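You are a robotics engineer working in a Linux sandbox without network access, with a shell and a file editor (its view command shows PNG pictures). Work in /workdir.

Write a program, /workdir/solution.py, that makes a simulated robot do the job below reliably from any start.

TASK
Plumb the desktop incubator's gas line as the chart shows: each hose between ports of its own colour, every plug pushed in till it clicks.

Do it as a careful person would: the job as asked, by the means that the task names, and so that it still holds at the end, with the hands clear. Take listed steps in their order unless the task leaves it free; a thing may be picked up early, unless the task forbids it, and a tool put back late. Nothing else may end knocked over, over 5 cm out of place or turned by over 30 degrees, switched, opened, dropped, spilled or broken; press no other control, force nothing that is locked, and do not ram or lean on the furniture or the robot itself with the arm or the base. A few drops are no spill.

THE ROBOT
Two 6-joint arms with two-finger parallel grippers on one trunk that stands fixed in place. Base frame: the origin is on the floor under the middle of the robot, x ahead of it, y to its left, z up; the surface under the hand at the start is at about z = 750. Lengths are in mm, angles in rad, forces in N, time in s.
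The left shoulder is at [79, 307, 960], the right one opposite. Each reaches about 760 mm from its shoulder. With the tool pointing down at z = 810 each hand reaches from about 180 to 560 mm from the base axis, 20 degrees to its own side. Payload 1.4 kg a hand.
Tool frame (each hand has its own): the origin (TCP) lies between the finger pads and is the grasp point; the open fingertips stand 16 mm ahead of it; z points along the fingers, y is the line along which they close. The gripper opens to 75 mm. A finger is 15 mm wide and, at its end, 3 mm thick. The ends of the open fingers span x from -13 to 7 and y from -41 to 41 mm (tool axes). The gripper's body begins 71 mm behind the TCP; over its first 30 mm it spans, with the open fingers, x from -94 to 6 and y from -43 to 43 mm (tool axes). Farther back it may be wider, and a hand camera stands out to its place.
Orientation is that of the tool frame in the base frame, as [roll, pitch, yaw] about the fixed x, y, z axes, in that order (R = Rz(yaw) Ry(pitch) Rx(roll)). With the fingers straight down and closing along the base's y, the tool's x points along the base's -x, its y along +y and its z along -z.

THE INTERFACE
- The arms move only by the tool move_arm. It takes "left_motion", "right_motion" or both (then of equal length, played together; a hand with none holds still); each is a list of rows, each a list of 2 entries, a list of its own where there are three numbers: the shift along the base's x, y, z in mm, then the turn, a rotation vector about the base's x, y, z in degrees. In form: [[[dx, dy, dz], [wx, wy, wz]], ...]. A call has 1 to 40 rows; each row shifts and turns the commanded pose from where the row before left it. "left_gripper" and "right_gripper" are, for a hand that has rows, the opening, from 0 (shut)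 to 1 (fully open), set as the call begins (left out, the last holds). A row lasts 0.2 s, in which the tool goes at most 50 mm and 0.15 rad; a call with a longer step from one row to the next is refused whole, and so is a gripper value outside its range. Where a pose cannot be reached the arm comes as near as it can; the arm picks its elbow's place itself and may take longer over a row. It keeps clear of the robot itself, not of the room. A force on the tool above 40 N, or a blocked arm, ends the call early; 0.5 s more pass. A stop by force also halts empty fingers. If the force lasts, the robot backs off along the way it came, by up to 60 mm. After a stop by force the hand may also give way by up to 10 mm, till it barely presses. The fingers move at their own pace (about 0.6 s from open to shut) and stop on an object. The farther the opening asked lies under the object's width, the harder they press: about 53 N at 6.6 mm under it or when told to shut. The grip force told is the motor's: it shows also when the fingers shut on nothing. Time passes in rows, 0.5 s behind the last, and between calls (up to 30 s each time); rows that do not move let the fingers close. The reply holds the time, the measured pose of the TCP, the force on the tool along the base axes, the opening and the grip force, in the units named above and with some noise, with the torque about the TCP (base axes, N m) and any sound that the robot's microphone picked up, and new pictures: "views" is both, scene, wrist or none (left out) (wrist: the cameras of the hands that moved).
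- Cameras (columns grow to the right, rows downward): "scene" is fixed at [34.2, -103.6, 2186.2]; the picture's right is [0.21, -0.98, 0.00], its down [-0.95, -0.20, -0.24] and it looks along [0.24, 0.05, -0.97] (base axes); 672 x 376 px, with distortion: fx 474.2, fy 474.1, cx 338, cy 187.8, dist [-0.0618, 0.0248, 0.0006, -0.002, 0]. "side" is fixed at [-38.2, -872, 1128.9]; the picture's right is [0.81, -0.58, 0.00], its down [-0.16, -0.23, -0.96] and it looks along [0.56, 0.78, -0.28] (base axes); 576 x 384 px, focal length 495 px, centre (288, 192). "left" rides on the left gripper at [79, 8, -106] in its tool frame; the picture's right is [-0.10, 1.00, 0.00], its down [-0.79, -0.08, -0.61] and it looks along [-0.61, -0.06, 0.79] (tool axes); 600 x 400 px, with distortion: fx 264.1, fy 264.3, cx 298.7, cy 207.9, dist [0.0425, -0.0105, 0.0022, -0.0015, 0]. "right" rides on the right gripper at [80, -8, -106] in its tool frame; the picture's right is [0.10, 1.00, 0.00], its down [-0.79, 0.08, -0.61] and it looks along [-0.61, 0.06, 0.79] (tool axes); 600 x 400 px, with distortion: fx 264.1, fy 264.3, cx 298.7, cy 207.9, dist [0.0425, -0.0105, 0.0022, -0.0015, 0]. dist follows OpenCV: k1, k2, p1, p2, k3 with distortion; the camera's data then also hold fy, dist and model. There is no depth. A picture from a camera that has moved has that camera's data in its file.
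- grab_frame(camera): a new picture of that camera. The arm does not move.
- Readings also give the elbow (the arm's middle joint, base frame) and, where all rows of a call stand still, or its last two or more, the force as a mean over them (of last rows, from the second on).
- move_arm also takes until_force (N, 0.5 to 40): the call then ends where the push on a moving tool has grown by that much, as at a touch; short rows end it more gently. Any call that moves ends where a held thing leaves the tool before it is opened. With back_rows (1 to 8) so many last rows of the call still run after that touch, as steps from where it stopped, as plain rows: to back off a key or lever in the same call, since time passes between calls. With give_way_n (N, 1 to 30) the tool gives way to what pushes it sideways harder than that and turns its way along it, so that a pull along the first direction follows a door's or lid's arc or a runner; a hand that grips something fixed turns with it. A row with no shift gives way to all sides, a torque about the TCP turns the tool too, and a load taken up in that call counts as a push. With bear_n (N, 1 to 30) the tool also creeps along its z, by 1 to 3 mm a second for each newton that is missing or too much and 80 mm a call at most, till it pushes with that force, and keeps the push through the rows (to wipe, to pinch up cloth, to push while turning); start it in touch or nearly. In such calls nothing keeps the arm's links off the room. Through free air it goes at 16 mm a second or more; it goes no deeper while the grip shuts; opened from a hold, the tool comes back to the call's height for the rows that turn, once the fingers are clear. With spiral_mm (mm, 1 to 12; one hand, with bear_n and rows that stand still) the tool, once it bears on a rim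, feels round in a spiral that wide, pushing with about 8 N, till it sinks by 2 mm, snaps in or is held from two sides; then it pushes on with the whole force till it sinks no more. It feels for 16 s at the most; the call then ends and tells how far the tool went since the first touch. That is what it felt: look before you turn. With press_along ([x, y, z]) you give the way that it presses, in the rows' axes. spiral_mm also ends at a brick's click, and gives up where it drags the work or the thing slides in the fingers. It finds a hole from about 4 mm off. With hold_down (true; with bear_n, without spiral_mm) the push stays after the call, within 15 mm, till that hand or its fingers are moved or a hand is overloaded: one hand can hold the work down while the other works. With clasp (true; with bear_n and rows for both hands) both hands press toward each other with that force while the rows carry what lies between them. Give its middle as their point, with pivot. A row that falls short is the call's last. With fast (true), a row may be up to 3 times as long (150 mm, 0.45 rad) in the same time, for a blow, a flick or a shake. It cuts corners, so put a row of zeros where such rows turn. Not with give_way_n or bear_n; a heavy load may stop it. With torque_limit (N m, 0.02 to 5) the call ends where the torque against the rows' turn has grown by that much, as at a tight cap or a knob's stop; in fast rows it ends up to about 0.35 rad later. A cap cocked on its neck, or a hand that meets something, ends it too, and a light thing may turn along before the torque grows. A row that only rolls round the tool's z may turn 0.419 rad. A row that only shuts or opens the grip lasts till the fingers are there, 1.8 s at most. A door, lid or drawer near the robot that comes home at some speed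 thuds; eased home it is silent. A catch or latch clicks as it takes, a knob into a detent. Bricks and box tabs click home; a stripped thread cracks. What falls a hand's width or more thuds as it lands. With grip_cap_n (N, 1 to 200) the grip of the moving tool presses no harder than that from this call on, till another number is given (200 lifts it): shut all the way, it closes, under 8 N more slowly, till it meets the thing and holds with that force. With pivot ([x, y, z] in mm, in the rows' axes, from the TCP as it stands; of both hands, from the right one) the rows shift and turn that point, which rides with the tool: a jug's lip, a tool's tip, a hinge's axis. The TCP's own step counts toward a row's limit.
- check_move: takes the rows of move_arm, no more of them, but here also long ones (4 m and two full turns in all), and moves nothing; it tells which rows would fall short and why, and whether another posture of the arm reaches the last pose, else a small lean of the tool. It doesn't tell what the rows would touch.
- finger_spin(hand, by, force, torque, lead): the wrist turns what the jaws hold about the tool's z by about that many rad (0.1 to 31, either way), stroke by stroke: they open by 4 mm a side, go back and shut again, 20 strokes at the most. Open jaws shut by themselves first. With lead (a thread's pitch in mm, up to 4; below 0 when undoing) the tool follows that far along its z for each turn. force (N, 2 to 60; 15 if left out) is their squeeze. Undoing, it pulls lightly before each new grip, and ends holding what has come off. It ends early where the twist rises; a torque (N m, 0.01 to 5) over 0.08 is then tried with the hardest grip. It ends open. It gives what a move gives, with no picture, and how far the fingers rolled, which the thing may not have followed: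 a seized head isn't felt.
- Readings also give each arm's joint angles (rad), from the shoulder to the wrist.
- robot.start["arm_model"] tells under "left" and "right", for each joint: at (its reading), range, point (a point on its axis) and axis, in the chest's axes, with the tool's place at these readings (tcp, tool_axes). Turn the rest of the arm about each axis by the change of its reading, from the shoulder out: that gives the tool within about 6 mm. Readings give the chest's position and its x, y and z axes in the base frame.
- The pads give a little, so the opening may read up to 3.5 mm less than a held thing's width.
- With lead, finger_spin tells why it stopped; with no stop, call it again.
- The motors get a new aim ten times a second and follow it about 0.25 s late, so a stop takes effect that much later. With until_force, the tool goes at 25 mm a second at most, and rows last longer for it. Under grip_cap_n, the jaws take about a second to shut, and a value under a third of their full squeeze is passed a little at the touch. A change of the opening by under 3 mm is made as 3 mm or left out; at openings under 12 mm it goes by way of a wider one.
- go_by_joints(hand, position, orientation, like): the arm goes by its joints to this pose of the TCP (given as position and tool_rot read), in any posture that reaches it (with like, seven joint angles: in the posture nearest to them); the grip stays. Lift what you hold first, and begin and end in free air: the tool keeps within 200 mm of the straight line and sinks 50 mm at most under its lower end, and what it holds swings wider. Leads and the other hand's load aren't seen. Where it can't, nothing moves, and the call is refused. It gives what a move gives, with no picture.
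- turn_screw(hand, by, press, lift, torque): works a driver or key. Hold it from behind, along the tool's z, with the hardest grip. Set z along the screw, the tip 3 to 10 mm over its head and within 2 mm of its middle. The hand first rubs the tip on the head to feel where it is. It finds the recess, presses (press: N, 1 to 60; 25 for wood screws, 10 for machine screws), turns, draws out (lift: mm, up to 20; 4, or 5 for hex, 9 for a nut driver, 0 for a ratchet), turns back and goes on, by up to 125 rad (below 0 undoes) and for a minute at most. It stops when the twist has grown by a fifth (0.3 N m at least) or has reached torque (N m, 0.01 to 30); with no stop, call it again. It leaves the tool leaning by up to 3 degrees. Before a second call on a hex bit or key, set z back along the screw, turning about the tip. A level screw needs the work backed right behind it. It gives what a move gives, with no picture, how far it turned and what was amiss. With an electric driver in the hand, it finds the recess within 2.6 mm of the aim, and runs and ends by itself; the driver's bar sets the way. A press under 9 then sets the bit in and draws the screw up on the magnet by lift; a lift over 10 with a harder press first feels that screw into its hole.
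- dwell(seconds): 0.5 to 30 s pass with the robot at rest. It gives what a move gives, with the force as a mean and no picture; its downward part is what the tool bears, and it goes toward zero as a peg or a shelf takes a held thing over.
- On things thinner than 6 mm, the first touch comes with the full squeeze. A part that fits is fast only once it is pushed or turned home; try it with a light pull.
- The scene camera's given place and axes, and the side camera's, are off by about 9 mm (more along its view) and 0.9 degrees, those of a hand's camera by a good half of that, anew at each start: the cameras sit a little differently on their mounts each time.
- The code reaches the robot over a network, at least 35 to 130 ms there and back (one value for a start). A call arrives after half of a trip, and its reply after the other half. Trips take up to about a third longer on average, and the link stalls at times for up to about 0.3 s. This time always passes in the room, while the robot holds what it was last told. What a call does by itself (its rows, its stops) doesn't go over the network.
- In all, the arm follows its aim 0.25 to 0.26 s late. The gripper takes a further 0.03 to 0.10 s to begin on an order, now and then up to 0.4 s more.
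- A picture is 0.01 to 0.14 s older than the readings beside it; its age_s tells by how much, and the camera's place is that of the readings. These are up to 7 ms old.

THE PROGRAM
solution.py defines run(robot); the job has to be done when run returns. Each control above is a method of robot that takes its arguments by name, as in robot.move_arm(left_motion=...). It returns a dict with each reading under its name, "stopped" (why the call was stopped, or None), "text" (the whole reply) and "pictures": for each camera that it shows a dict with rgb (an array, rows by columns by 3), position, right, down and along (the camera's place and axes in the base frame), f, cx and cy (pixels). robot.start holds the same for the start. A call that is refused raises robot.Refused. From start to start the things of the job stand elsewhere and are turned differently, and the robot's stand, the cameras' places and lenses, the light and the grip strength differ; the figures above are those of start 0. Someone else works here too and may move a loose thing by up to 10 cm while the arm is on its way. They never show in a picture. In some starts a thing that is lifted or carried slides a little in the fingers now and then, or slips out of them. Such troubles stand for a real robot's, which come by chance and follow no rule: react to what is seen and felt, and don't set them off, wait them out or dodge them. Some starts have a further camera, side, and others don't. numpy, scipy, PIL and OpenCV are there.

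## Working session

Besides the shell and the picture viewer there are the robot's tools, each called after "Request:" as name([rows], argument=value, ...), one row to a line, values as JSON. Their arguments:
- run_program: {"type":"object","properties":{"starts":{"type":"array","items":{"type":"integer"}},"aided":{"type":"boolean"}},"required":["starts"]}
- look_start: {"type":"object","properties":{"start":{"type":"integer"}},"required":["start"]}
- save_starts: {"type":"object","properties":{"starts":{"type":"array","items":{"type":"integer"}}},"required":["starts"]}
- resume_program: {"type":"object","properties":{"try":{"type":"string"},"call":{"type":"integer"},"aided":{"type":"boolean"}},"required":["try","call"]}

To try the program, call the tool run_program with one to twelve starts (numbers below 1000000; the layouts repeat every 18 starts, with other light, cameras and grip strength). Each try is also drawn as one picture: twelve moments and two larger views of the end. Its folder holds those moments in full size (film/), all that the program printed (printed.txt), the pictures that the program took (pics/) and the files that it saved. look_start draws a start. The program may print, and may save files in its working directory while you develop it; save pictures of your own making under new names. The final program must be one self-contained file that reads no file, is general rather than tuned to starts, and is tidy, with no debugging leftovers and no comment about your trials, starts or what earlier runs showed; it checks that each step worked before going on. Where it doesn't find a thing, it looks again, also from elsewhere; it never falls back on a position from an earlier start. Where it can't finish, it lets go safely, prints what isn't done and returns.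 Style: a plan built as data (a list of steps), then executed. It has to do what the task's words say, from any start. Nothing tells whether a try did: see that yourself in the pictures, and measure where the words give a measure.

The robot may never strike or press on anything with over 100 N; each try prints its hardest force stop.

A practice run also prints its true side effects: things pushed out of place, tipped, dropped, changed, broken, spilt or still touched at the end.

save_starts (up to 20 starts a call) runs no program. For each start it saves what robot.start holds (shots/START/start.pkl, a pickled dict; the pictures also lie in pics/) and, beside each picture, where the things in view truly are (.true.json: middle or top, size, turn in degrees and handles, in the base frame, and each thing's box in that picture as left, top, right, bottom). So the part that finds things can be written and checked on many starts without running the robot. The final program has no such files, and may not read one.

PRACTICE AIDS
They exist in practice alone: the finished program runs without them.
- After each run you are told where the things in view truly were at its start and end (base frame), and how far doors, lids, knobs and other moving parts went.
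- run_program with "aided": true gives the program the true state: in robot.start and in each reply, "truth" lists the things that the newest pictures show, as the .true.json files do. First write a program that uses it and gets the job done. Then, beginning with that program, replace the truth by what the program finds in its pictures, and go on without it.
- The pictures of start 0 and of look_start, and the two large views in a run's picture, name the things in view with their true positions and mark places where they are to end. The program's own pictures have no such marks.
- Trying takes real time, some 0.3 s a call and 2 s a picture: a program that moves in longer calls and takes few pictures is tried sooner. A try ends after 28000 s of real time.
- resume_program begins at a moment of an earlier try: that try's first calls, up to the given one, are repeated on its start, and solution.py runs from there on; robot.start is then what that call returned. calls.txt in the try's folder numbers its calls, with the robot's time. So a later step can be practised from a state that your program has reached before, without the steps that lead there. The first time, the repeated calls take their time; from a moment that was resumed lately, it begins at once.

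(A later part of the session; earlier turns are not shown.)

```bash
cd /workdir && ls && cat src/a_motion.py && cat src/b_view.py
```

```text
align.py
ba.py
drift.py
e1.py
e10.py
e11.py
e2.py
e3.py
e3base.py
e4.py
e5.py
e6.py
e7.py
e8.py
e9.py
exp_base.py
fake.py
fitk.py
fitk2.py
geo.py
kin.py
lag.py
pics
reach.py
rect.py
replay.py
runs
sfm.py
shots
solution.py
src
st8.py
start0
t1.py
t2.py
t3.py
tips.py
tmp
tools_view.py
from dataclasses import dataclass

import cv2
import numpy as np
from scipy import ndimage
from scipy.spatial.transform import Rotation

# ---------------------------------------------------------------- arms
# Lengths in mm, angles in rad, base frame unless said otherwise.

JOINTS = [0, 1, 3, 4, 5, 6]                            # the six that move
STIFFNESS = np.array([80, 80, 80, 10, 10, 10.0])       # N m / rad of the joint servos
FRICTION = np.array([6, 20, 16, 14, 14, 12]) * 1e-3    # lag at which a joint slides
X, Y, Z = np.eye(3)


def turn(rotvec):
    return cv2.Rodrigues(np.asarray(rotvec, float))[0]


def rotvec(matrix):
    return Rotation.from_matrix(matrix).as_rotvec()


def along(heading):
    return np.array([np.cos(heading), np.sin(heading), 0.0])


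def tool(heading, lean):
    """Tool axes with the fingers leaning from straight down toward a heading."""
    return turn(Z * heading) @ turn(-Y * lean) @ np.diag([-1.0, 1.0, -1.0])


class Chain:
    """Kinematics of one arm."""

    def __init__(self, start, side):
        model, chest = start["arm_model"][side], np.array(start["chest position"])
        self.rest = np.array(model["at"])[JOINTS]
        self.limits = np.array(model["range"])[JOINTS]
        self.points = np.array(model["point"])[JOINTS] + chest
        axes = np.array(model["axis"])[JOINTS]
        self.axes = axes / np.linalg.norm(axes, axis=1, keepdims=True)
        self.tcp = np.array(model["tcp"]) + chest
        self.frame = Rotation.from_matrix(np.array(model["tool_axes"]).T).as_matrix()

    def forward(self, q):
        """Position, axes and Jacobian of the tool."""
        rot, shift, axes, points = np.eye(3), np.zeros(3), [], []
        for axis, point, angle in zip(self.axes, self.points, q - self.rest):
            axes.append(rot @ axis)
            points.append(rot @ point + shift)
            step = turn(axis * angle)
            shift, rot = shift + rot @ (point - step @ point), rot @ step
        position, axes = rot @ self.tcp + shift, np.array(axes)
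        return position, rot @ self.frame, np.vstack([np.cross(axes, position - points).T, axes.T])

    def inverse(self, position, frame, q):
        """Joint angles near q for a pose, or None if it is out of reach."""
        for _ in range(40):
            p, rot, jacobian = self.forward(q)
            step = np.linalg.lstsq(jacobian, np.r_[position - p, rotvec(frame @ rot.T)], rcond=None)[0]
            size = np.abs(step).max()
            q = q + step * min(1.0, 0.3 / max(size, 1e-9))
            if size < 1e-5:
                return q if np.all((q > self.limits[:, 0]) & (q < self.limits[:, 1])) else None
        return None


# ---------------------------------------------------------------- the equipment

TABLE, PORT_HEIGHT, DISC_RADIUS = 750.0, 790.0, 12.5
DEVICES = [  # left to right: name, width, port pitch, ports
    ("gas", 70, 0, {"OUT": "black"}),
    ("filter", 110, 56, {"IN": "black", "OUT": "black"}),
    ("splitter", 190, 47, {"IN": "black", "TEST": "yellow", "A": "blue", "B": "green"}),
    ("gas check", 70, 0, {"IN": "yellow"}),
    ("humidifier A", 96, 48, {"IN": "blue", "OUT": "blue"}),
    ("humidifier B", 96, 48, {"IN": "green", "OUT": "green"}),
    ("incubator", 200, 80, {"A": "blue", "B": "green"}),
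]
PORTS = [f"{name} {label}" for name, _, _, ports in DEVICES for label in ports]
PORT_COLOURS = [colour for *_, ports in DEVICES for colour in ports.values()]
FINGER = np.array([[8, 0, 17], [8, 4, 17], [-4, 0, 15], [8, 25, -55], [8, 25, -71], [-65, 0, -71.0]])


# ---------------------------------------------------------------- pictures

class View:
    """A hand camera's picture, with the camera's place and axes."""

    def __init__(self, reply, side, q):
        picture = reply["pictures"][side]
        self.side, self.q, self.gap = side, q, reply[f"{side}_finger_gap"]
        self.rgb = picture["rgb"].astype(np.float32)
        self.focal = np.array([picture["f"], picture.get("fy", picture["f"])])
        self.centre = np.array([picture["cx"], picture["cy"]])
        self.distortion = picture.get("dist", np.zeros(5))
        hand = Rotation.from_euler("xyz", reply[f"{side}_tool_rot"]).as_matrix()
        axes = np.array([picture["right"], picture["down"], picture["along"]]).T
        self.mount = (hand.T @ (picture["position"] - np.array(reply[f"{side}_position"])),
                      Rotation.from_matrix(hand.T @ axes).as_matrix())
        self.seen, self.pixels = [], np.zeros((0, 2))   # ports found, and where
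        self.place = self.axes = self.free = None

    def project(self, points, place=None, axes=None):
        place, axes = (self.place, self.axes) if place is None else (place, axes)
        local = (points - place) @ axes
        flat = np.clip(local[..., :2] / np.maximum(local[..., 2:], 1.0), -1.5, 1.5)
        x, y = flat[..., 0], flat[..., 1]
        k1, k2, p1, p2, k3 = self.distortion
        r = x * x + y * y
        gain = 1 + r * (k1 + r * (k2 + r * k3))
        bent = np.stack([x * gain + 2 * p1 * x * y + p2 * (r + 2 * x * x),
                         y * gain + 2 * p2 * x * y + p1 * (r + 2 * y * y)], -1)
        return bent * self.focal + self.centre

    def sample(self, image, points):
        """An image's values where a 2-d array of points shows; 0 outside."""
        return cv2.remap(image, self.project(points).astype(np.float32), None, cv2.INTER_LINEAR)

    def mask_fingers(self, mount):
        """Sets free: 1 where the gripper does not hide the scene."""
        free = np.ones(self.rgb.shape[:2], np.uint8)
        for sign in (1, -1):
            outline = self.project((FINGER + Y * self.gap / 2) * [1, sign, 1], *mount)
            cv2.fillConvexPoly(free, cv2.convexHull(outline.round().astype(np.int32)), 0)
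        free[int(self.project(np.array([8, 0, -55.0]), *mount)[1]):] = 0
        self.free = cv2.erode(free, np.ones((7, 7)), borderValue=0).astype(np.float32)

    def balance(self):
        """Scales the colours so that the bare table is white at level 1."""
        x, y = np.mgrid[260:490:6, -480:400:6]
        points = np.stack([x, y, np.full(x.shape, TABLE)], -1).astype(float)
        table = self.sample(self.rgb, points)[self.sample(self.free, points) > 0.99]
        if len(table) < 50:
            table = self.rgb[self.free > 0]
        level = table.min(1)
        low, high = np.percentile(level, [50, 90])
        self.rgb = self.rgb / np.maximum(table[(level >= low) & (level <= high)].mean(0), 1e-3)


def fingertips(views, mount):
    """Pixels of the two fingertips; in the brightest of several pictures only they stay dark."""
    grey = np.max([view.rgb.max(2) / np.percentile(view.rgb, 80) for view in views], 0)
    found = {}
    for sign in (1, -1):
        tip = np.array([7, sign * (views[0].gap / 2 + 2), 16])
        left, top = views[0].project(tip, *mount).astype(int) - 30
        patch = cv2.resize(grey[top:top + 75, left:left + 61], None, fx=4, fy=4, interpolation=cv2.INTER_CUBIC)
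        level = (np.percentile(patch[-40:], 20) + np.median(patch[:100])) / 2
        labels, count = ndimage.label(ndimage.binary_opening(patch < level, np.ones((7, 7))))
        if count and labels[-1].any():
            rows, columns = np.nonzero(labels == np.bincount(labels[-1][labels[-1] > 0]).argmax())
            end = rows < rows.min() + 12
            if rows.min() > 0 and 40 < end.sum() < 400:
                found[tuple(tip)] = (np.array([columns[end].mean() + 0.5, rows.min()]) / 4 - 0.5) + [left, top]
    return found


def colour_scores(rgb):
    """How far balanced colours lean toward each hose's; about 1 on a hose, 0 on the table."""
    r, g, b = np.moveaxis(rgb, -1, 0)
    top = rgb.max(-1) + 0.08
    return {"yellow": (np.minimum(r, 1.2 * g) - b) / top / 0.6,
            "blue": np.minimum(b - r, 2.5 * (b - g)) / top / 0.5,
            "green": np.minimum(g - r, 2.0 * (g - b)) / top / 0.45,
            "black": (0.62 - rgb.max(-1)) / 0.35}


def disc_candidates(view, face):
    """Pixels and colours of what looks like a port's disc on the devices' fronts."""
    z, y = np.mgrid[PORT_HEIGHT - 90:PORT_HEIGHT + 90, -750:750]
    points = face(y, z)
    image, free = view.sample(view.rgb, points), view.sample(view.free, points)
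    radius = np.hypot(*np.mgrid[-19:20, -19:20])

    def ring(values, inner, outer):
        kernel = ((radius >= inner) & (radius <= outer)).astype(np.float32)
        return cv2.filter2D(values, -1, kernel / kernel.sum())

    disc, rim = ring(image, 5.5, 9.5), ring(image, 15, 17.5)
    spread = (ring(image ** 2, 5.5, 9.5) - disc ** 2 + ring(image ** 2, 15, 17.5) - rim ** 2).sum(2)
    score = np.linalg.norm(disc - rim, axis=2) / np.sqrt(np.maximum(spread, 0) + 0.003)
    score[(ring(free, 0, 16) < 0.97) | (disc.sum(2) > rim.sum(2))] = 0
    peaks = np.argwhere((score == ndimage.maximum_filter(score, 25)) & (score > 1.2))
    found = []
    for row, column in sorted(peaks, key=lambda peak: -score[tuple(peak)])[:25]:
        scores = colour_scores(disc[row, column])
        colour = max(("yellow", "blue", "green"), key=scores.get)
        found.append((view.project(points[row, column]), colour if scores[colour] > 0.4 else "black"))
    return found


def fit_disc(view, centre, across, plugged):
    """Pixel of the middle of a port's disc, from its outline near where it is expected."""
    angles = np.linspace(0, 2 * np.pi, 48, endpoint=False)
    spokes = np.outer(np.cos(angles), across) + np.outer(np.sin(angles), Z)
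    radii = np.arange(6.0, 19.1, 0.25)
    sight = (view.place - centre) / np.linalg.norm(view.place - centre)
    facing = abs(sight @ np.cross(across, Z))
    if np.linalg.norm(view.place - centre) > 750 * facing:
        return None
    clear = np.ones(len(angles), bool)
    if plugged:
        away = np.array([sight @ across, sight @ Z])
        clear = np.c_[np.cos(angles), np.sin(angles)] @ away > -0.15 * np.linalg.norm(away)
    for reach in (4.0, 2.0, 1.5):
        points = centre + spokes[:, None] * radii[:, None]
        usable = clear & (view.sample(view.free, points)[:, 16:38].min(1) > 0.99)
        if usable.sum() < 20:
            return None
        lines = view.sample(view.rgb, points)[usable]
        contrast = np.median(lines[:, 36:44].mean(1) - lines[:, 10:18].mean(1), 0)
        if np.linalg.norm(contrast) < 0.08:
            return None
        slope = ndimage.gaussian_filter1d(lines @ contrast / (contrast @ contrast), 3, axis=1, order=1)
        index = np.where(np.abs(radii - DISC_RADIUS) <= reach, slope, -1).argmax(1)
        before, peak, after = (slope[np.arange(len(index)), index + k] for k in (-1, 0, 1))
        edge = radii[index] + 0.125 * np.clip((after - before) / np.maximum(2 * peak - before - after, 1e-6), -2, 2)
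        design = np.c_[np.cos(angles), np.sin(angles), np.ones(len(angles))][usable]
        weight = strong = (peak > 0.03) * 1.0
        for _ in range(5):
            fit = np.linalg.solve((design.T * weight) @ design + np.diag([0.01, 0.01, 4]),
                                  (design.T * weight) @ (edge - DISC_RADIUS))
            miss = edge - DISC_RADIUS - design @ fit
            weight = strong / (1 + (miss / 0.5) ** 2)
        centre = centre + fit[0] * across + fit[1] * Z
    good = (strong * (np.abs(miss) < 0.7)).sum()
    return view.project(centre) if good >= max(18, 0.7 * usable.sum()) and abs(fit[2]) < 1.2 else None


# ---------------------------------------------------------------- calibration

class Calibration:
    """Least-squares estimate of the ports' places together with each arm's reading errors.

    Unknowns: the fronts' x and slant and the ports' y; then for each arm six joint
    offsets, three joint sags, and the shift and turn of its camera's mount.
    """

    ROW, ARM = 2 + len(PORTS), 15
    PLAY = np.array([1.5, 2, 2, 3, 3, 3]) * 1e-3    # the joints' scatter from picture to picture

    def __init__(self, chains):
        self.chains, self.views, self.tips, self.plugged = chains, [], [], set()
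        places, device, edge = [], [], 430.0
        for index, (_, width, pitch, ports) in enumerate(DEVICES):
            places += [edge - width / 2 + pitch * ((len(ports) - 1) / 2 - k) for k in range(len(ports))]
            device += [index] * len(ports)
            edge -= width + 13
        self.prior = np.r_[525, 0, places, np.zeros(2 * self.ARM)]
        arm = [0.015] * 3 + [0.045] * 3 + [0.02] * 3 + [4] * 3 + [0.01] * 3
        self.spread = np.diag(np.r_[35, 0.05, [0.4] * len(PORTS), arm, arm] ** 2)
        self.spread[2:self.ROW, 2:self.ROW] += 70 ** 2 + 6 ** 2 * np.minimum.outer(device, device)
        self.state, self.weight = self.prior.copy(), np.linalg.inv(self.spread)

    def block(self, side):
        return self.ROW + self.ARM * (side == "right")

    def face(self, y, z):
        return np.stack([self.state[0] - self.state[1] * y, y, z + 0 * y], -1)

    def port(self, index):
        return self.face(self.state[2 + np.asarray(index)], PORT_HEIGHT)

    @property
    def heading(self):
        return self.state[1]

    def sag(self, side, q):
        return np.eye(6)[:, 1:4] * (self.chains[side].forward(q)[2][2, 1:4] / 1000)

    def offsets(self, side, q):
        """True joint angles less their readings."""
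        at = self.block(side)
        return self.state[at:at + 6] + self.sag(side, q) @ self.state[at + 6:at + 9]

    def mount(self, view):
        at = self.block(view.side) + 9
        return view.mount[0] + self.state[at:at + 3], turn(self.state[at + 3:at + 6]) @ view.mount[1]

    def camera(self, view, play=0):
        """The camera's place and axes, and their slope to the arm's unknowns."""
        position, frame, jacobian = self.chains[view.side].forward(view.q + self.offsets(view.side, view.q) + play)
        place, axes = self.mount(view)
        jacobian[:3] += np.cross(jacobian[3:].T, frame @ place).T
        slope = np.c_[jacobian, jacobian @ self.sag(view.side, view.q), np.kron(np.eye(2), frame)]
        return position + frame @ place, frame @ axes, slope

    @staticmethod
    def image_slope(view, points, place, axes):
        """Pixels of points, and their slope to a shift and a turn of the camera."""
        pixels = view.project(points, place, axes).ravel()
        moved = [view.project(points, place + 1e-3 * unit, axes).ravel() for unit in (X, Y, Z)]
        moved += [view.project(points, place, turn(1e-5 * unit) @ axes).ravel() for unit in (X, Y, Z)]
        return pixels, (np.array(moved) - pixels).T / np.repeat([1e-3, 1e-5], 3)

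    def predict(self, view, ports):
        """Pixels of ports, their slope to the unknowns and to the play, and their own scatter."""
        place, axes, arm = self.camera(view)
        points = self.port(ports)
        pixels, slope = self.image_slope(view, points, place, axes)
        design, at = np.zeros((len(pixels), len(self.state))), self.block(view.side)
        design[:, at:at + self.ARM] = slope @ arm
        design[:, 0] = -slope[:, 0]
        design[:, 1] = slope[:, 0] * np.repeat(points[:, 1], 2)
        design[np.arange(len(pixels)), 2 + np.repeat(ports, 2)] = self.heading * slope[:, 0] - slope[:, 1]
        play = design[:, at:at + 6] * self.PLAY
        return pixels, design, play, play @ play.T + 0.4 ** 2 * np.eye(len(pixels))

    def solve(self, rounds=2):
        for _ in range(rounds):
            normal, pull = self.weight.copy(), self.weight @ (self.prior - self.state)
            for view in self.views:
                if view.seen:
                    pixels, design, _, scatter = self.predict(view, view.seen)
                    gain, miss = np.linalg.solve(scatter, design).T, view.pixels.ravel() - pixels
                    gain /= max(1.0, miss @ np.linalg.solve(scatter, miss) / len(miss) / 4) ** 0.5
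                    normal, pull = normal + gain @ design, pull + gain @ miss
            for view, tip, pixel in self.tips:
                pixels, slope = self.image_slope(view, tip, *self.mount(view))
                at = slice(self.block(view.side) + 9, self.block(view.side) + 15)
                gain = slope.T / np.array([0.5, 1.0]) ** 2
                normal[at, at] += gain @ slope
                pull[at] += gain @ (pixel - pixels)
            self.spread = np.linalg.inv(normal)
            self.state = self.state + self.spread @ pull

    def add_fingertips(self, views):
        found = fingertips(views, self.mount(views[0]))
        self.tips += [(views[0], np.array(tip), pixel) for tip, pixel in found.items()]
        self.solve()
        return len(found) == 2

    def pose(self, view):
        """Sets the view's place, with the joints' play in that picture, and returns the play."""
        play = np.zeros(6)
        if view.seen:
            pixels, _, slope, scatter = self.predict(view, view.seen)
            play = self.PLAY * (slope.T @ np.linalg.solve(scatter, view.pixels.ravel() - pixels))
        view.place, view.axes, _ = self.camera(view, play)
        return play

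    def expect(self, view):
        pixels, design, _, scatter = self.predict(view, np.arange(len(PORTS)))
        return pixels, design @ self.spread @ design.T + scatter

    def recognise(self, view):
        """The largest set of discs in the picture that agrees with the row: {port: pixel}."""
        candidates = disc_candidates(view, self.face)
        pairs = [(port, k) for port in range(len(PORTS)) for k, (_, colour) in enumerate(candidates)
                 if colour == PORT_COLOURS[port]]
        start, best = self.expect(view), (0, {})
        for first in pairs:
            (mean, spread), chosen, merit, options = start, {}, 0, [first]
            while options:
                rated = []
                for port, k in options:
                    at = slice(2 * port, 2 * port + 2)
                    miss, scatter = candidates[k][0] - mean[at], spread[at, at] + 2.0 ** 2 * np.eye(2)
                    distance = miss @ np.linalg.solve(scatter, miss)
                    if distance < 14:
                        rated.append((distance + np.log(np.linalg.det(scatter)), port, k, at, miss, scatter))
                if not rated:
                    break
                cost, port, k, at, miss, scatter = min(rated, key=lambda entry: entry[0])
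                gain = spread[:, at] @ np.linalg.inv(scatter)
                mean, spread = mean + gain @ miss, spread - gain @ spread[at]
                chosen[port], merit = k, merit + 25 - cost
                options = [(p, j) for p, j in pairs if p not in chosen and j not in chosen.values()]
            best = max(best, (merit, chosen), key=lambda entry: entry[0])
        return {port: candidates[k][0] for port, k in best[1].items()}

    def register(self, view):
        """Places a picture by the ports that it shows and learns from it; tells how many those are."""
        self.pose(view)
        view.mask_fingers(self.mount(view))
        view.balance()
        self.views.append(view)
        pixels, spread = self.expect(view)
        inside = np.all((pixels.reshape(-1, 2) > 0) & (pixels.reshape(-1, 2) < view.free.shape[::-1]), 1)
        if inside.any() and np.median(np.diag(spread).reshape(-1, 2).sum(1)[inside]) > 4.0 ** 2:
            found = self.recognise(view)
            if len(found) < 4:
                return 0
            view.seen, view.pixels = list(found), np.array(list(found.values()))
            self.solve(5)
        for _ in range(2):
            self.pose(view)
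            found = {port: fit_disc(view, self.port(port), along(self.heading + np.pi / 2), port in self.plugged)
                     for port in range(len(PORTS))}
            view.seen = [port for port in found if found[port] is not None]
            while view.seen:
                view.pixels = np.array([found[port] for port in view.seen])
                pixels, design, _, scatter = self.predict(view, view.seen)
                weight = np.linalg.inv(scatter + design @ self.spread @ design.T)
                odd = np.abs(weight @ (view.pixels.ravel() - pixels)) / np.sqrt(np.diag(weight))
                if odd.max() < 4.5:
                    break
                del view.seen[odd.argmax() // 2]
        self.solve()
        self.pose(view)
        return len(view.seen)
```

```bash
cd /workdir && cat src/c_plugs.py && cat e11.py && cat src/dev.py && cat t1.py t2.py tools_view.py
```

```text
# ---------------------------------------------------------------- plugs and hoses

PLUG_RADIUS, PLUG_TIP, PLUG_TAIL = 8.0, 27.0, 20.0     # tip and tail: from the middle of its body
HOSE_LENGTH = 360.0                                    # from tail to tail
PLUG_HEIGHT = TABLE + PLUG_RADIUS


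@dataclass(eq=False)
class Plug:
    colour: str
    place: np.ndarray
    heading: float
    score: float


def hose_images(view):
    """For each hose colour, how much each pixel looks like it (0 to 1)."""
    light = cv2.blur(cv2.dilate(view.rgb.min(2), np.ones((61, 61))), (41, 41))
    scores = colour_scores(view.rgb / np.maximum(light, 0.3)[..., None])
    scores["black"] -= 1.5 * np.maximum(0, np.max([scores[c] for c in ("yellow", "blue", "green")], 0) - 0.25)
    return {colour: np.clip(1.6 * score - 0.3, 0, 1) * view.free for colour, score in scores.items()}


def outline_scores(view, image, poses, margin):
    """How well a plug's outline at each pose (x, y, heading) parts its colour from the rest."""
    middle = np.c_[poses[:, :2], np.full(len(poses), PLUG_HEIGHT)]
    axis = np.c_[np.cos(poses[:, 2]), np.sin(poses[:, 2]), np.zeros(len(poses))]
    sight = view.place - middle
    sight /= np.linalg.norm(sight, axis=1, keepdims=True)
    side = np.cross(axis, sight)
    slant = np.linalg.norm(side, axis=1, keepdims=True)
    side /= slant
    facing = np.cross(side, axis)
    rear = facing * np.sign((sight * axis).sum(1, keepdims=True))
    edges = [(s * axis + k * r * side, k * side) for k in (1, -1)
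             for s, r in ((-8, 8), (-4, 8), (0, 8), (4, 8), (8, 8))]
    edges += [(10 * axis + 8 * (np.sin(a) * side + np.cos(a) * facing), axis / slant) for a in np.linspace(-0.8, 0.8, 6)]
    edges += [(-10 * axis + 8 * (np.sin(a) * side + np.cos(a) * rear), 0.7 * (np.sign(a) * side - axis / slant))
              for a in (-1.0, -0.8, 0.8, 1.0)]
    edges += [(s * axis + k * r * side, k * side) for k in (1, -1) for s, r in ((-20, 3.3), (-25, 2.5), (-30, 2.5))]
    points, normals = (np.stack(part, 1) for part in zip(*edges))
    points = points + middle[:, None]
    inside, outside = (view.sample(image, points + k * margin * normals) for k in (-1, 1))
    return (inside - outside * (1 + 0.5 * (inside < outside))).mean(1)


def fit_plug(view, image, colour, guess):
    """The plug whose outline fits best near a guess (x, y, heading)."""
    pose, steps = np.array(guess, float), np.mgrid[-2:3, -2:3, -2:3].reshape(3, -1).T
    for size, margin in ((1.6, 2.5), (0.8, 2.0), (0.35, 1.6)):
        poses = pose + steps * size * [1, 1, 0.06]
        pose = poses[outline_scores(view, image, poses, margin).argmax()]
    return Plug(colour, np.r_[pose[:2], PLUG_HEIGHT], (pose[2] + np.pi) % (2 * np.pi) - np.pi,
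                outline_scores(view, image, pose[None], 2.2)[0])


def table_grid(step):
    x, y = np.mgrid[120:620:step, -700:700:step]
    return np.stack([x, y, np.full(x.shape, PLUG_HEIGHT)], -1).astype(float)


def find_plugs(view, calibration, colours):
    """The plugs of these colours that a picture shows lying on the table."""
    grid, images, found = table_grid(2), hose_images(view), []
    reach = np.linalg.norm(grid - view.place, axis=2)
    room = calibration.face(grid[..., 1], 0)[..., 0] - grid[..., 0]
    usable = (room > 6) & (reach < 520) & (reach < 3.2 * (view.place[2] - PLUG_HEIGHT))
    seated = [view.project(calibration.port(port) - 19 * along(calibration.heading)) for port in calibration.plugged]
    turns = np.mgrid[-1:2, -1:2, 0:24].reshape(3, -1).T * [3, 3, np.pi / 12]
    for colour in colours:
        thick = cv2.GaussianBlur(view.sample(images[colour], grid), None, 2.5) * usable
        for peak in np.argwhere((thick == ndimage.maximum_filter(thick, 5)) & (thick > 0.55)):
            poses = turns + np.r_[grid[tuple(peak)][:2], 0]
            scores = outline_scores(view, images[colour], poses, 3.0)
            if scores.max() > 0.25:
                plug = fit_plug(view, images[colour], colour, poses[scores.argmax()])
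                pixel, size = view.project(plug.place), view.focal[0] / np.linalg.norm(plug.place - view.place)
                if plug.score > 0.3 and all(np.linalg.norm(pixel - other) > 9 * size for other in seated):
                    found.append(plug)
    return distinct(found)


def distinct(plugs):
    kept = []
    for plug in sorted(plugs, key=lambda plug: -plug.score):
        if all(np.linalg.norm(plug.place - other.place) > 13 for other in kept):
            kept.append(plug)
    return kept


def hose_map(views, colour):
    """Top view, 1 mm a cell, of where hose of a colour lies; 0.5 where nothing was seen."""
    grid = table_grid(1) - 5 * Z
    total, weight = np.full(grid.shape[:2], 0.5e-3), np.full(grid.shape[:2], 1e-3)
    for view in views:
        share = (view.sample(view.free, grid) > 0.99) * (250 / np.linalg.norm(grid - view.place, axis=2)) ** 6
        total, weight = total + share * view.sample(hose_images(view)[colour], grid), weight + share
    return cv2.GaussianBlur(total / weight, None, 1.2)


def trace(chart, plug, others):
    """Cost of the best smooth way of a hose's length from a plug's tail to each other plug's."""
    origin, step = table_grid(100)[0, 0, :2], 5.0
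    bends = np.array([-0.36, -0.22, -0.11, -0.04, 0, 0.04, 0.11, 0.22, 0.36])
    place = (plug.place - PLUG_TAIL * along(plug.heading))[None, :2]
    heading, cost, best = np.array([plug.heading + np.pi]), np.zeros(1), np.full(len(others), 99.0)
    for length in np.arange(step, HOSE_LENGTH + 40, step):
        heading = (heading[:, None] + bends).ravel()
        place = np.repeat(place, len(bends), 0) + step * np.c_[np.cos(heading), np.sin(heading)]
        seen = ndimage.map_coordinates(chart, (place - origin).T, order=1, cval=0.5)
        cost = (cost[:, None] + 5 * bends ** 2).ravel() + 2 * np.maximum(0, 0.8 - seen) ** 2
        order = np.argsort(cost)
        cells = np.round(np.c_[place / 2, heading / 0.12])[order] @ [1e7, 1e3, 1]
        keep = order[np.sort(np.unique(cells, return_index=True)[1])[:2500]]
        place, heading, cost = place[keep], heading[keep], cost[keep]
        for k, other in enumerate(others):
            miss = np.linalg.norm(place - (other.place - PLUG_TAIL * along(other.heading))[:2], axis=1)
            total = cost + (miss / 5) ** 2 + 8 * (1 - np.cos(heading - other.heading))
            best[k] = min(best[k], total.min() + ((length - HOSE_LENGTH) / 12) ** 2)
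    return best
class A:
    def __init__(s,robot,side):
        s.r=robot;s.side=side;s.chain=Chain(robot.start,side);s.read(robot.start);s.aim=s.q.copy();s.cp,s.cR,_=s.chain.forward(s.q)
    def read(s,d):
        s.q=s.chain.inverse(np.array(d[s.side+'_position']),Rotation.from_euler('xyz',d[s.side+'_tool_rot']).as_matrix(),np.array(d[s.side+'_joint angles'])[JOINTS])
    def play(s,path,grip=None,**k):
        rows=[]
        for q in path:
            p,R,_=s.chain.forward(q);n=int(max(1,np.ceil(np.linalg.norm(p-s.cp)/44),np.ceil(np.linalg.norm(rotvec(R@s.cR.T))/.13)))
            for w in np.linspace(s.aim,q,n+1)[1:]:
                p,R,_=s.chain.forward(w);a=np.round(p-s.cp,1);b=np.round(np.degrees(rotvec(R@s.cR.T)),1)
                s.cp=s.cp+a;s.cR=turn(np.radians(b))@s.cR;rows.append([a.tolist(),b.tolist()])
            s.aim=q
        k[s.side+'_motion']=rows
        if grip is not None:k[s.side+'_gripper']=grip
        d=s.r.move_arm(**k);s.read(d);LOG[-1]['aim']=s.aim
        if d['stopped']: print(d['stopped'])
    def go(s,p,R,**k):
        p0,R0,_=s.chain.forward(s.q);w=rotvec(R@R0.T);n=int(max(2,np.ceil(np.linalg.norm(p-p0)/35),np.ceil(np.linalg.norm(w)/.11)));q=s.q;path=[]
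        for t in np.linspace(0,1,n+1)[1:]:
            q=s.chain.inverse(p0+(p-p0)*t,turn(w*t)@R0,q);path.append(q)
        s.play(path+[q],**k)
def run(robot):
    L,R=A(robot,'left'),A(robot,'right')
    def go(a,s,x,y,z,yaw,pitch,**k): a.go(np.array([x,s*y,z],float),tool(np.radians(s*yaw),np.radians(pitch)),**k)
    go(L,1,300,430,1000,0,0);go(R,-1,300,430,1000,0,0)
    for a,s in ((L,1),(R,-1)):
        for P in [(290,420,980,0,0),(290,250,980,0,0),(290,80,980,0,0),(420,150,900,20,35),(430,130,920,0,35),(430,350,920,-25,35)]: go(a,s,*P,views='wrist')
        for P in [(440,280,850,0,32),(440,60,850,-20,32)]: go(a,s,*P,grip=.42,views='wrist')
        go(a,s,400,200,930,0,20);go(a,s,300,430,1000,0,0,grip=1)


# ---- development only
import pickle as _pickle, traceback as _tb
np.set_printoptions(precision=1, suppress=True, linewidth=170)
LOG = []
class _Spy:
    def __init__(s, r): s._r = r; s.start = r.start; s.Refused = r.Refused; LOG.append(dict(call='start', d=r.start))
    def __getattr__(s, n):
        def f(**k):
            d = getattr(s._r, n)(**k); LOG.append(dict(call=n, k=k, d=d)); return d
        return f
_run = run
def run(robot):
    try: _run(_Spy(robot))
    except Exception: print(_tb.format_exc()[-900:])
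    finally: _pickle.dump(LOG, open('log.pkl', 'wb'))
import sys,time,pickle
from tools_view import *
exec(open('src/a_motion.py').read());exec(open('src/b_view.py').read());exec(open('src/c_plugs.py').read())
np.set_printoptions(precision=1,suppress=True,linewidth=190)
def mk(chains,n,d):
    q=chains[n].inverse(np.array(d[n+'_position']),Rotation.from_euler('xyz',d[n+'_tool_rot']).as_matrix(),np.array(d[n+'_joint angles'])[JOINTS]);return View(d,n,q)
def calib(name):
    L=rlog(name);chains={n:Chain(L[0]['d'],n) for n in('left','right')};C=Calibration(chains)
    V=[mk(chains,n,d) for n,d,p in views(L)];N=[]
    for o in (0,8):
        ok=C.add_fingertips(V[o:o+6]);N.append(ok)
        for i in (4,3,5,2,1,0,6,7): N.append(C.register(V[o+i]))
    return C,V,N
if __name__=='__main__':
  for s in sys.argv[1:]:
    t=time.time();C,V,N=calib('012_start'+s);print(s,N,round(time.time()-t,1))
    print('  row',C.state[0].round(1),np.degrees(C.state[1]).round(2),C.state[2].round(1),-np.diff(C.state[2:16]))
    for a in (16,31): print('  arm',np.degrees(C.state[a:a+6]),1000*C.state[a+6:a+9],C.state[a+9:a+12],np.degrees(C.state[a+12:a+15]))
    P=[];Rr=[]
    for v in V:
        P.append(C.pose(v))
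        if v.seen: Rr+=list((v.project(C.port(v.seen))-v.pixels).ravel())
    print('  play',1000*np.std(P,0),'res',np.std(Rr).round(2),np.abs(Rr).max().round(2))
from t1 import *
import json,glob
def truth(s):
    T={}
    for f in glob.glob(f'shots/{int(s)%18}/pics/*.true.json'):
        j=json.load(open(f));j=j if isinstance(j,list) else j.get('things',j)
        for t in j:
            if 'plug' in t['name']: T[tuple(t['centre'])]=(t['name'].split()[0],np.array(t['centre']),np.radians((t['yaw']+180)%180-90))
    return list(T.values())
def u8(im): return np.clip(im*215,0,255).astype(np.uint8)
if __name__=='__main__':
  ims=[]
  for s in ('0','11'):
    C,V,N=calib('012_start'+s)
    for col,c,h in truth(s)[1::2]:
        best=sorted([v for v in V if v.sample(v.free,c[None,None]+[[[0,0,0],[20,0,0],[-20,0,0]]]).min()>.99],key=lambda v:np.linalg.norm(v.place-c))
        for v in (best[0],max(best,key=lambda v:(v.place[2]-758)/np.linalg.norm(v.place-c))):
            a,b=np.mgrid[40:-45:-.25,20:-20:-.25];P=c+a[...,None]*along(h)+b[...,None]*along(h+np.pi/2)
            im=u8(v.sample(v.rgb,P))
            for k in range(0,340,40): im[k,:12]=(255,0,0)
            im[160,76:85]=im[156:165,80]=(255,0,0);ims.append(im)
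  save('tmp/a.png',grid(ims,10))
import pickle, numpy as np, cv2, sys, json
def load(s): return pickle.load(open(f'/workdir/shots/{s}/start.pkl','rb'))
def save(name,rgb,scale=1):
    im=cv2.resize(rgb,None,fx=scale,fy=scale,interpolation=cv2.INTER_CUBIC) if scale!=1 else rgb
    cv2.imwrite(name,cv2.cvtColor(im,cv2.COLOR_RGB2BGR))
def log(run):
    import glob
    return pickle.load(open(glob.glob(f'/workdir/runs/{run}*/log.pkl')[0],'rb'))
def grid(ims,n):
    ims=list(ims)
    while len(ims)%n: ims.append(np.zeros_like(ims[0]))
    return np.vstack([np.hstack(ims[i:i+n]) for i in range(0,len(ims),n)])
def up(im): return np.ascontiguousarray(im[::-1,::-1])
def plot(series,w=900,h=260,ylim=None,xs=None,title=''):
    im=np.full((h,w,3),255,np.uint8);cols=[(200,0,0),(0,130,0),(0,0,220),(200,120,0),(150,0,150),(0,150,150),(0,0,0)]
    lo,hi=ylim or (min(map(np.min,series)),max(map(np.max,series)))
    st=10**np.floor(np.log10((hi-lo)/2.5))
    for y in np.arange(np.ceil(lo/st)*st,hi,st):
        v=int(h-8-(y-lo)/(hi-lo)*(h-16));cv2.line(im,(30,v),(w,v),(225,225,225));cv2.putText(im,f'{y:g}',(0,v+3),0,.35,(0,0,0))
    for s,c in zip(series,cols):
        x=np.arange(len(s)) if xs is None else np.array(xs);x=(x-x.min())/(x.max()-x.min())*(w-40)+35
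        P=np.c_[x,h-8-(np.array(s)-lo)/(hi-lo)*(h-16)].astype(np.int32);cv2.polylines(im,[P],False,c,1,cv2.LINE_AA)
        for p in P: cv2.circle(im,tuple(map(int,p)),1,c,-1)
    cv2.putText(im,title,(40,14),0,.5,(0,0,0));return im
def rlog(name): return pickle.load(open(f'/workdir/runs/{name}/log.pkl','rb'))
def views(L): return [(n,l['d'],l['d']['pictures'][n]) for l in L[1:] for n in ('left','right') if n in l['d'].get('pictures',{})]
```

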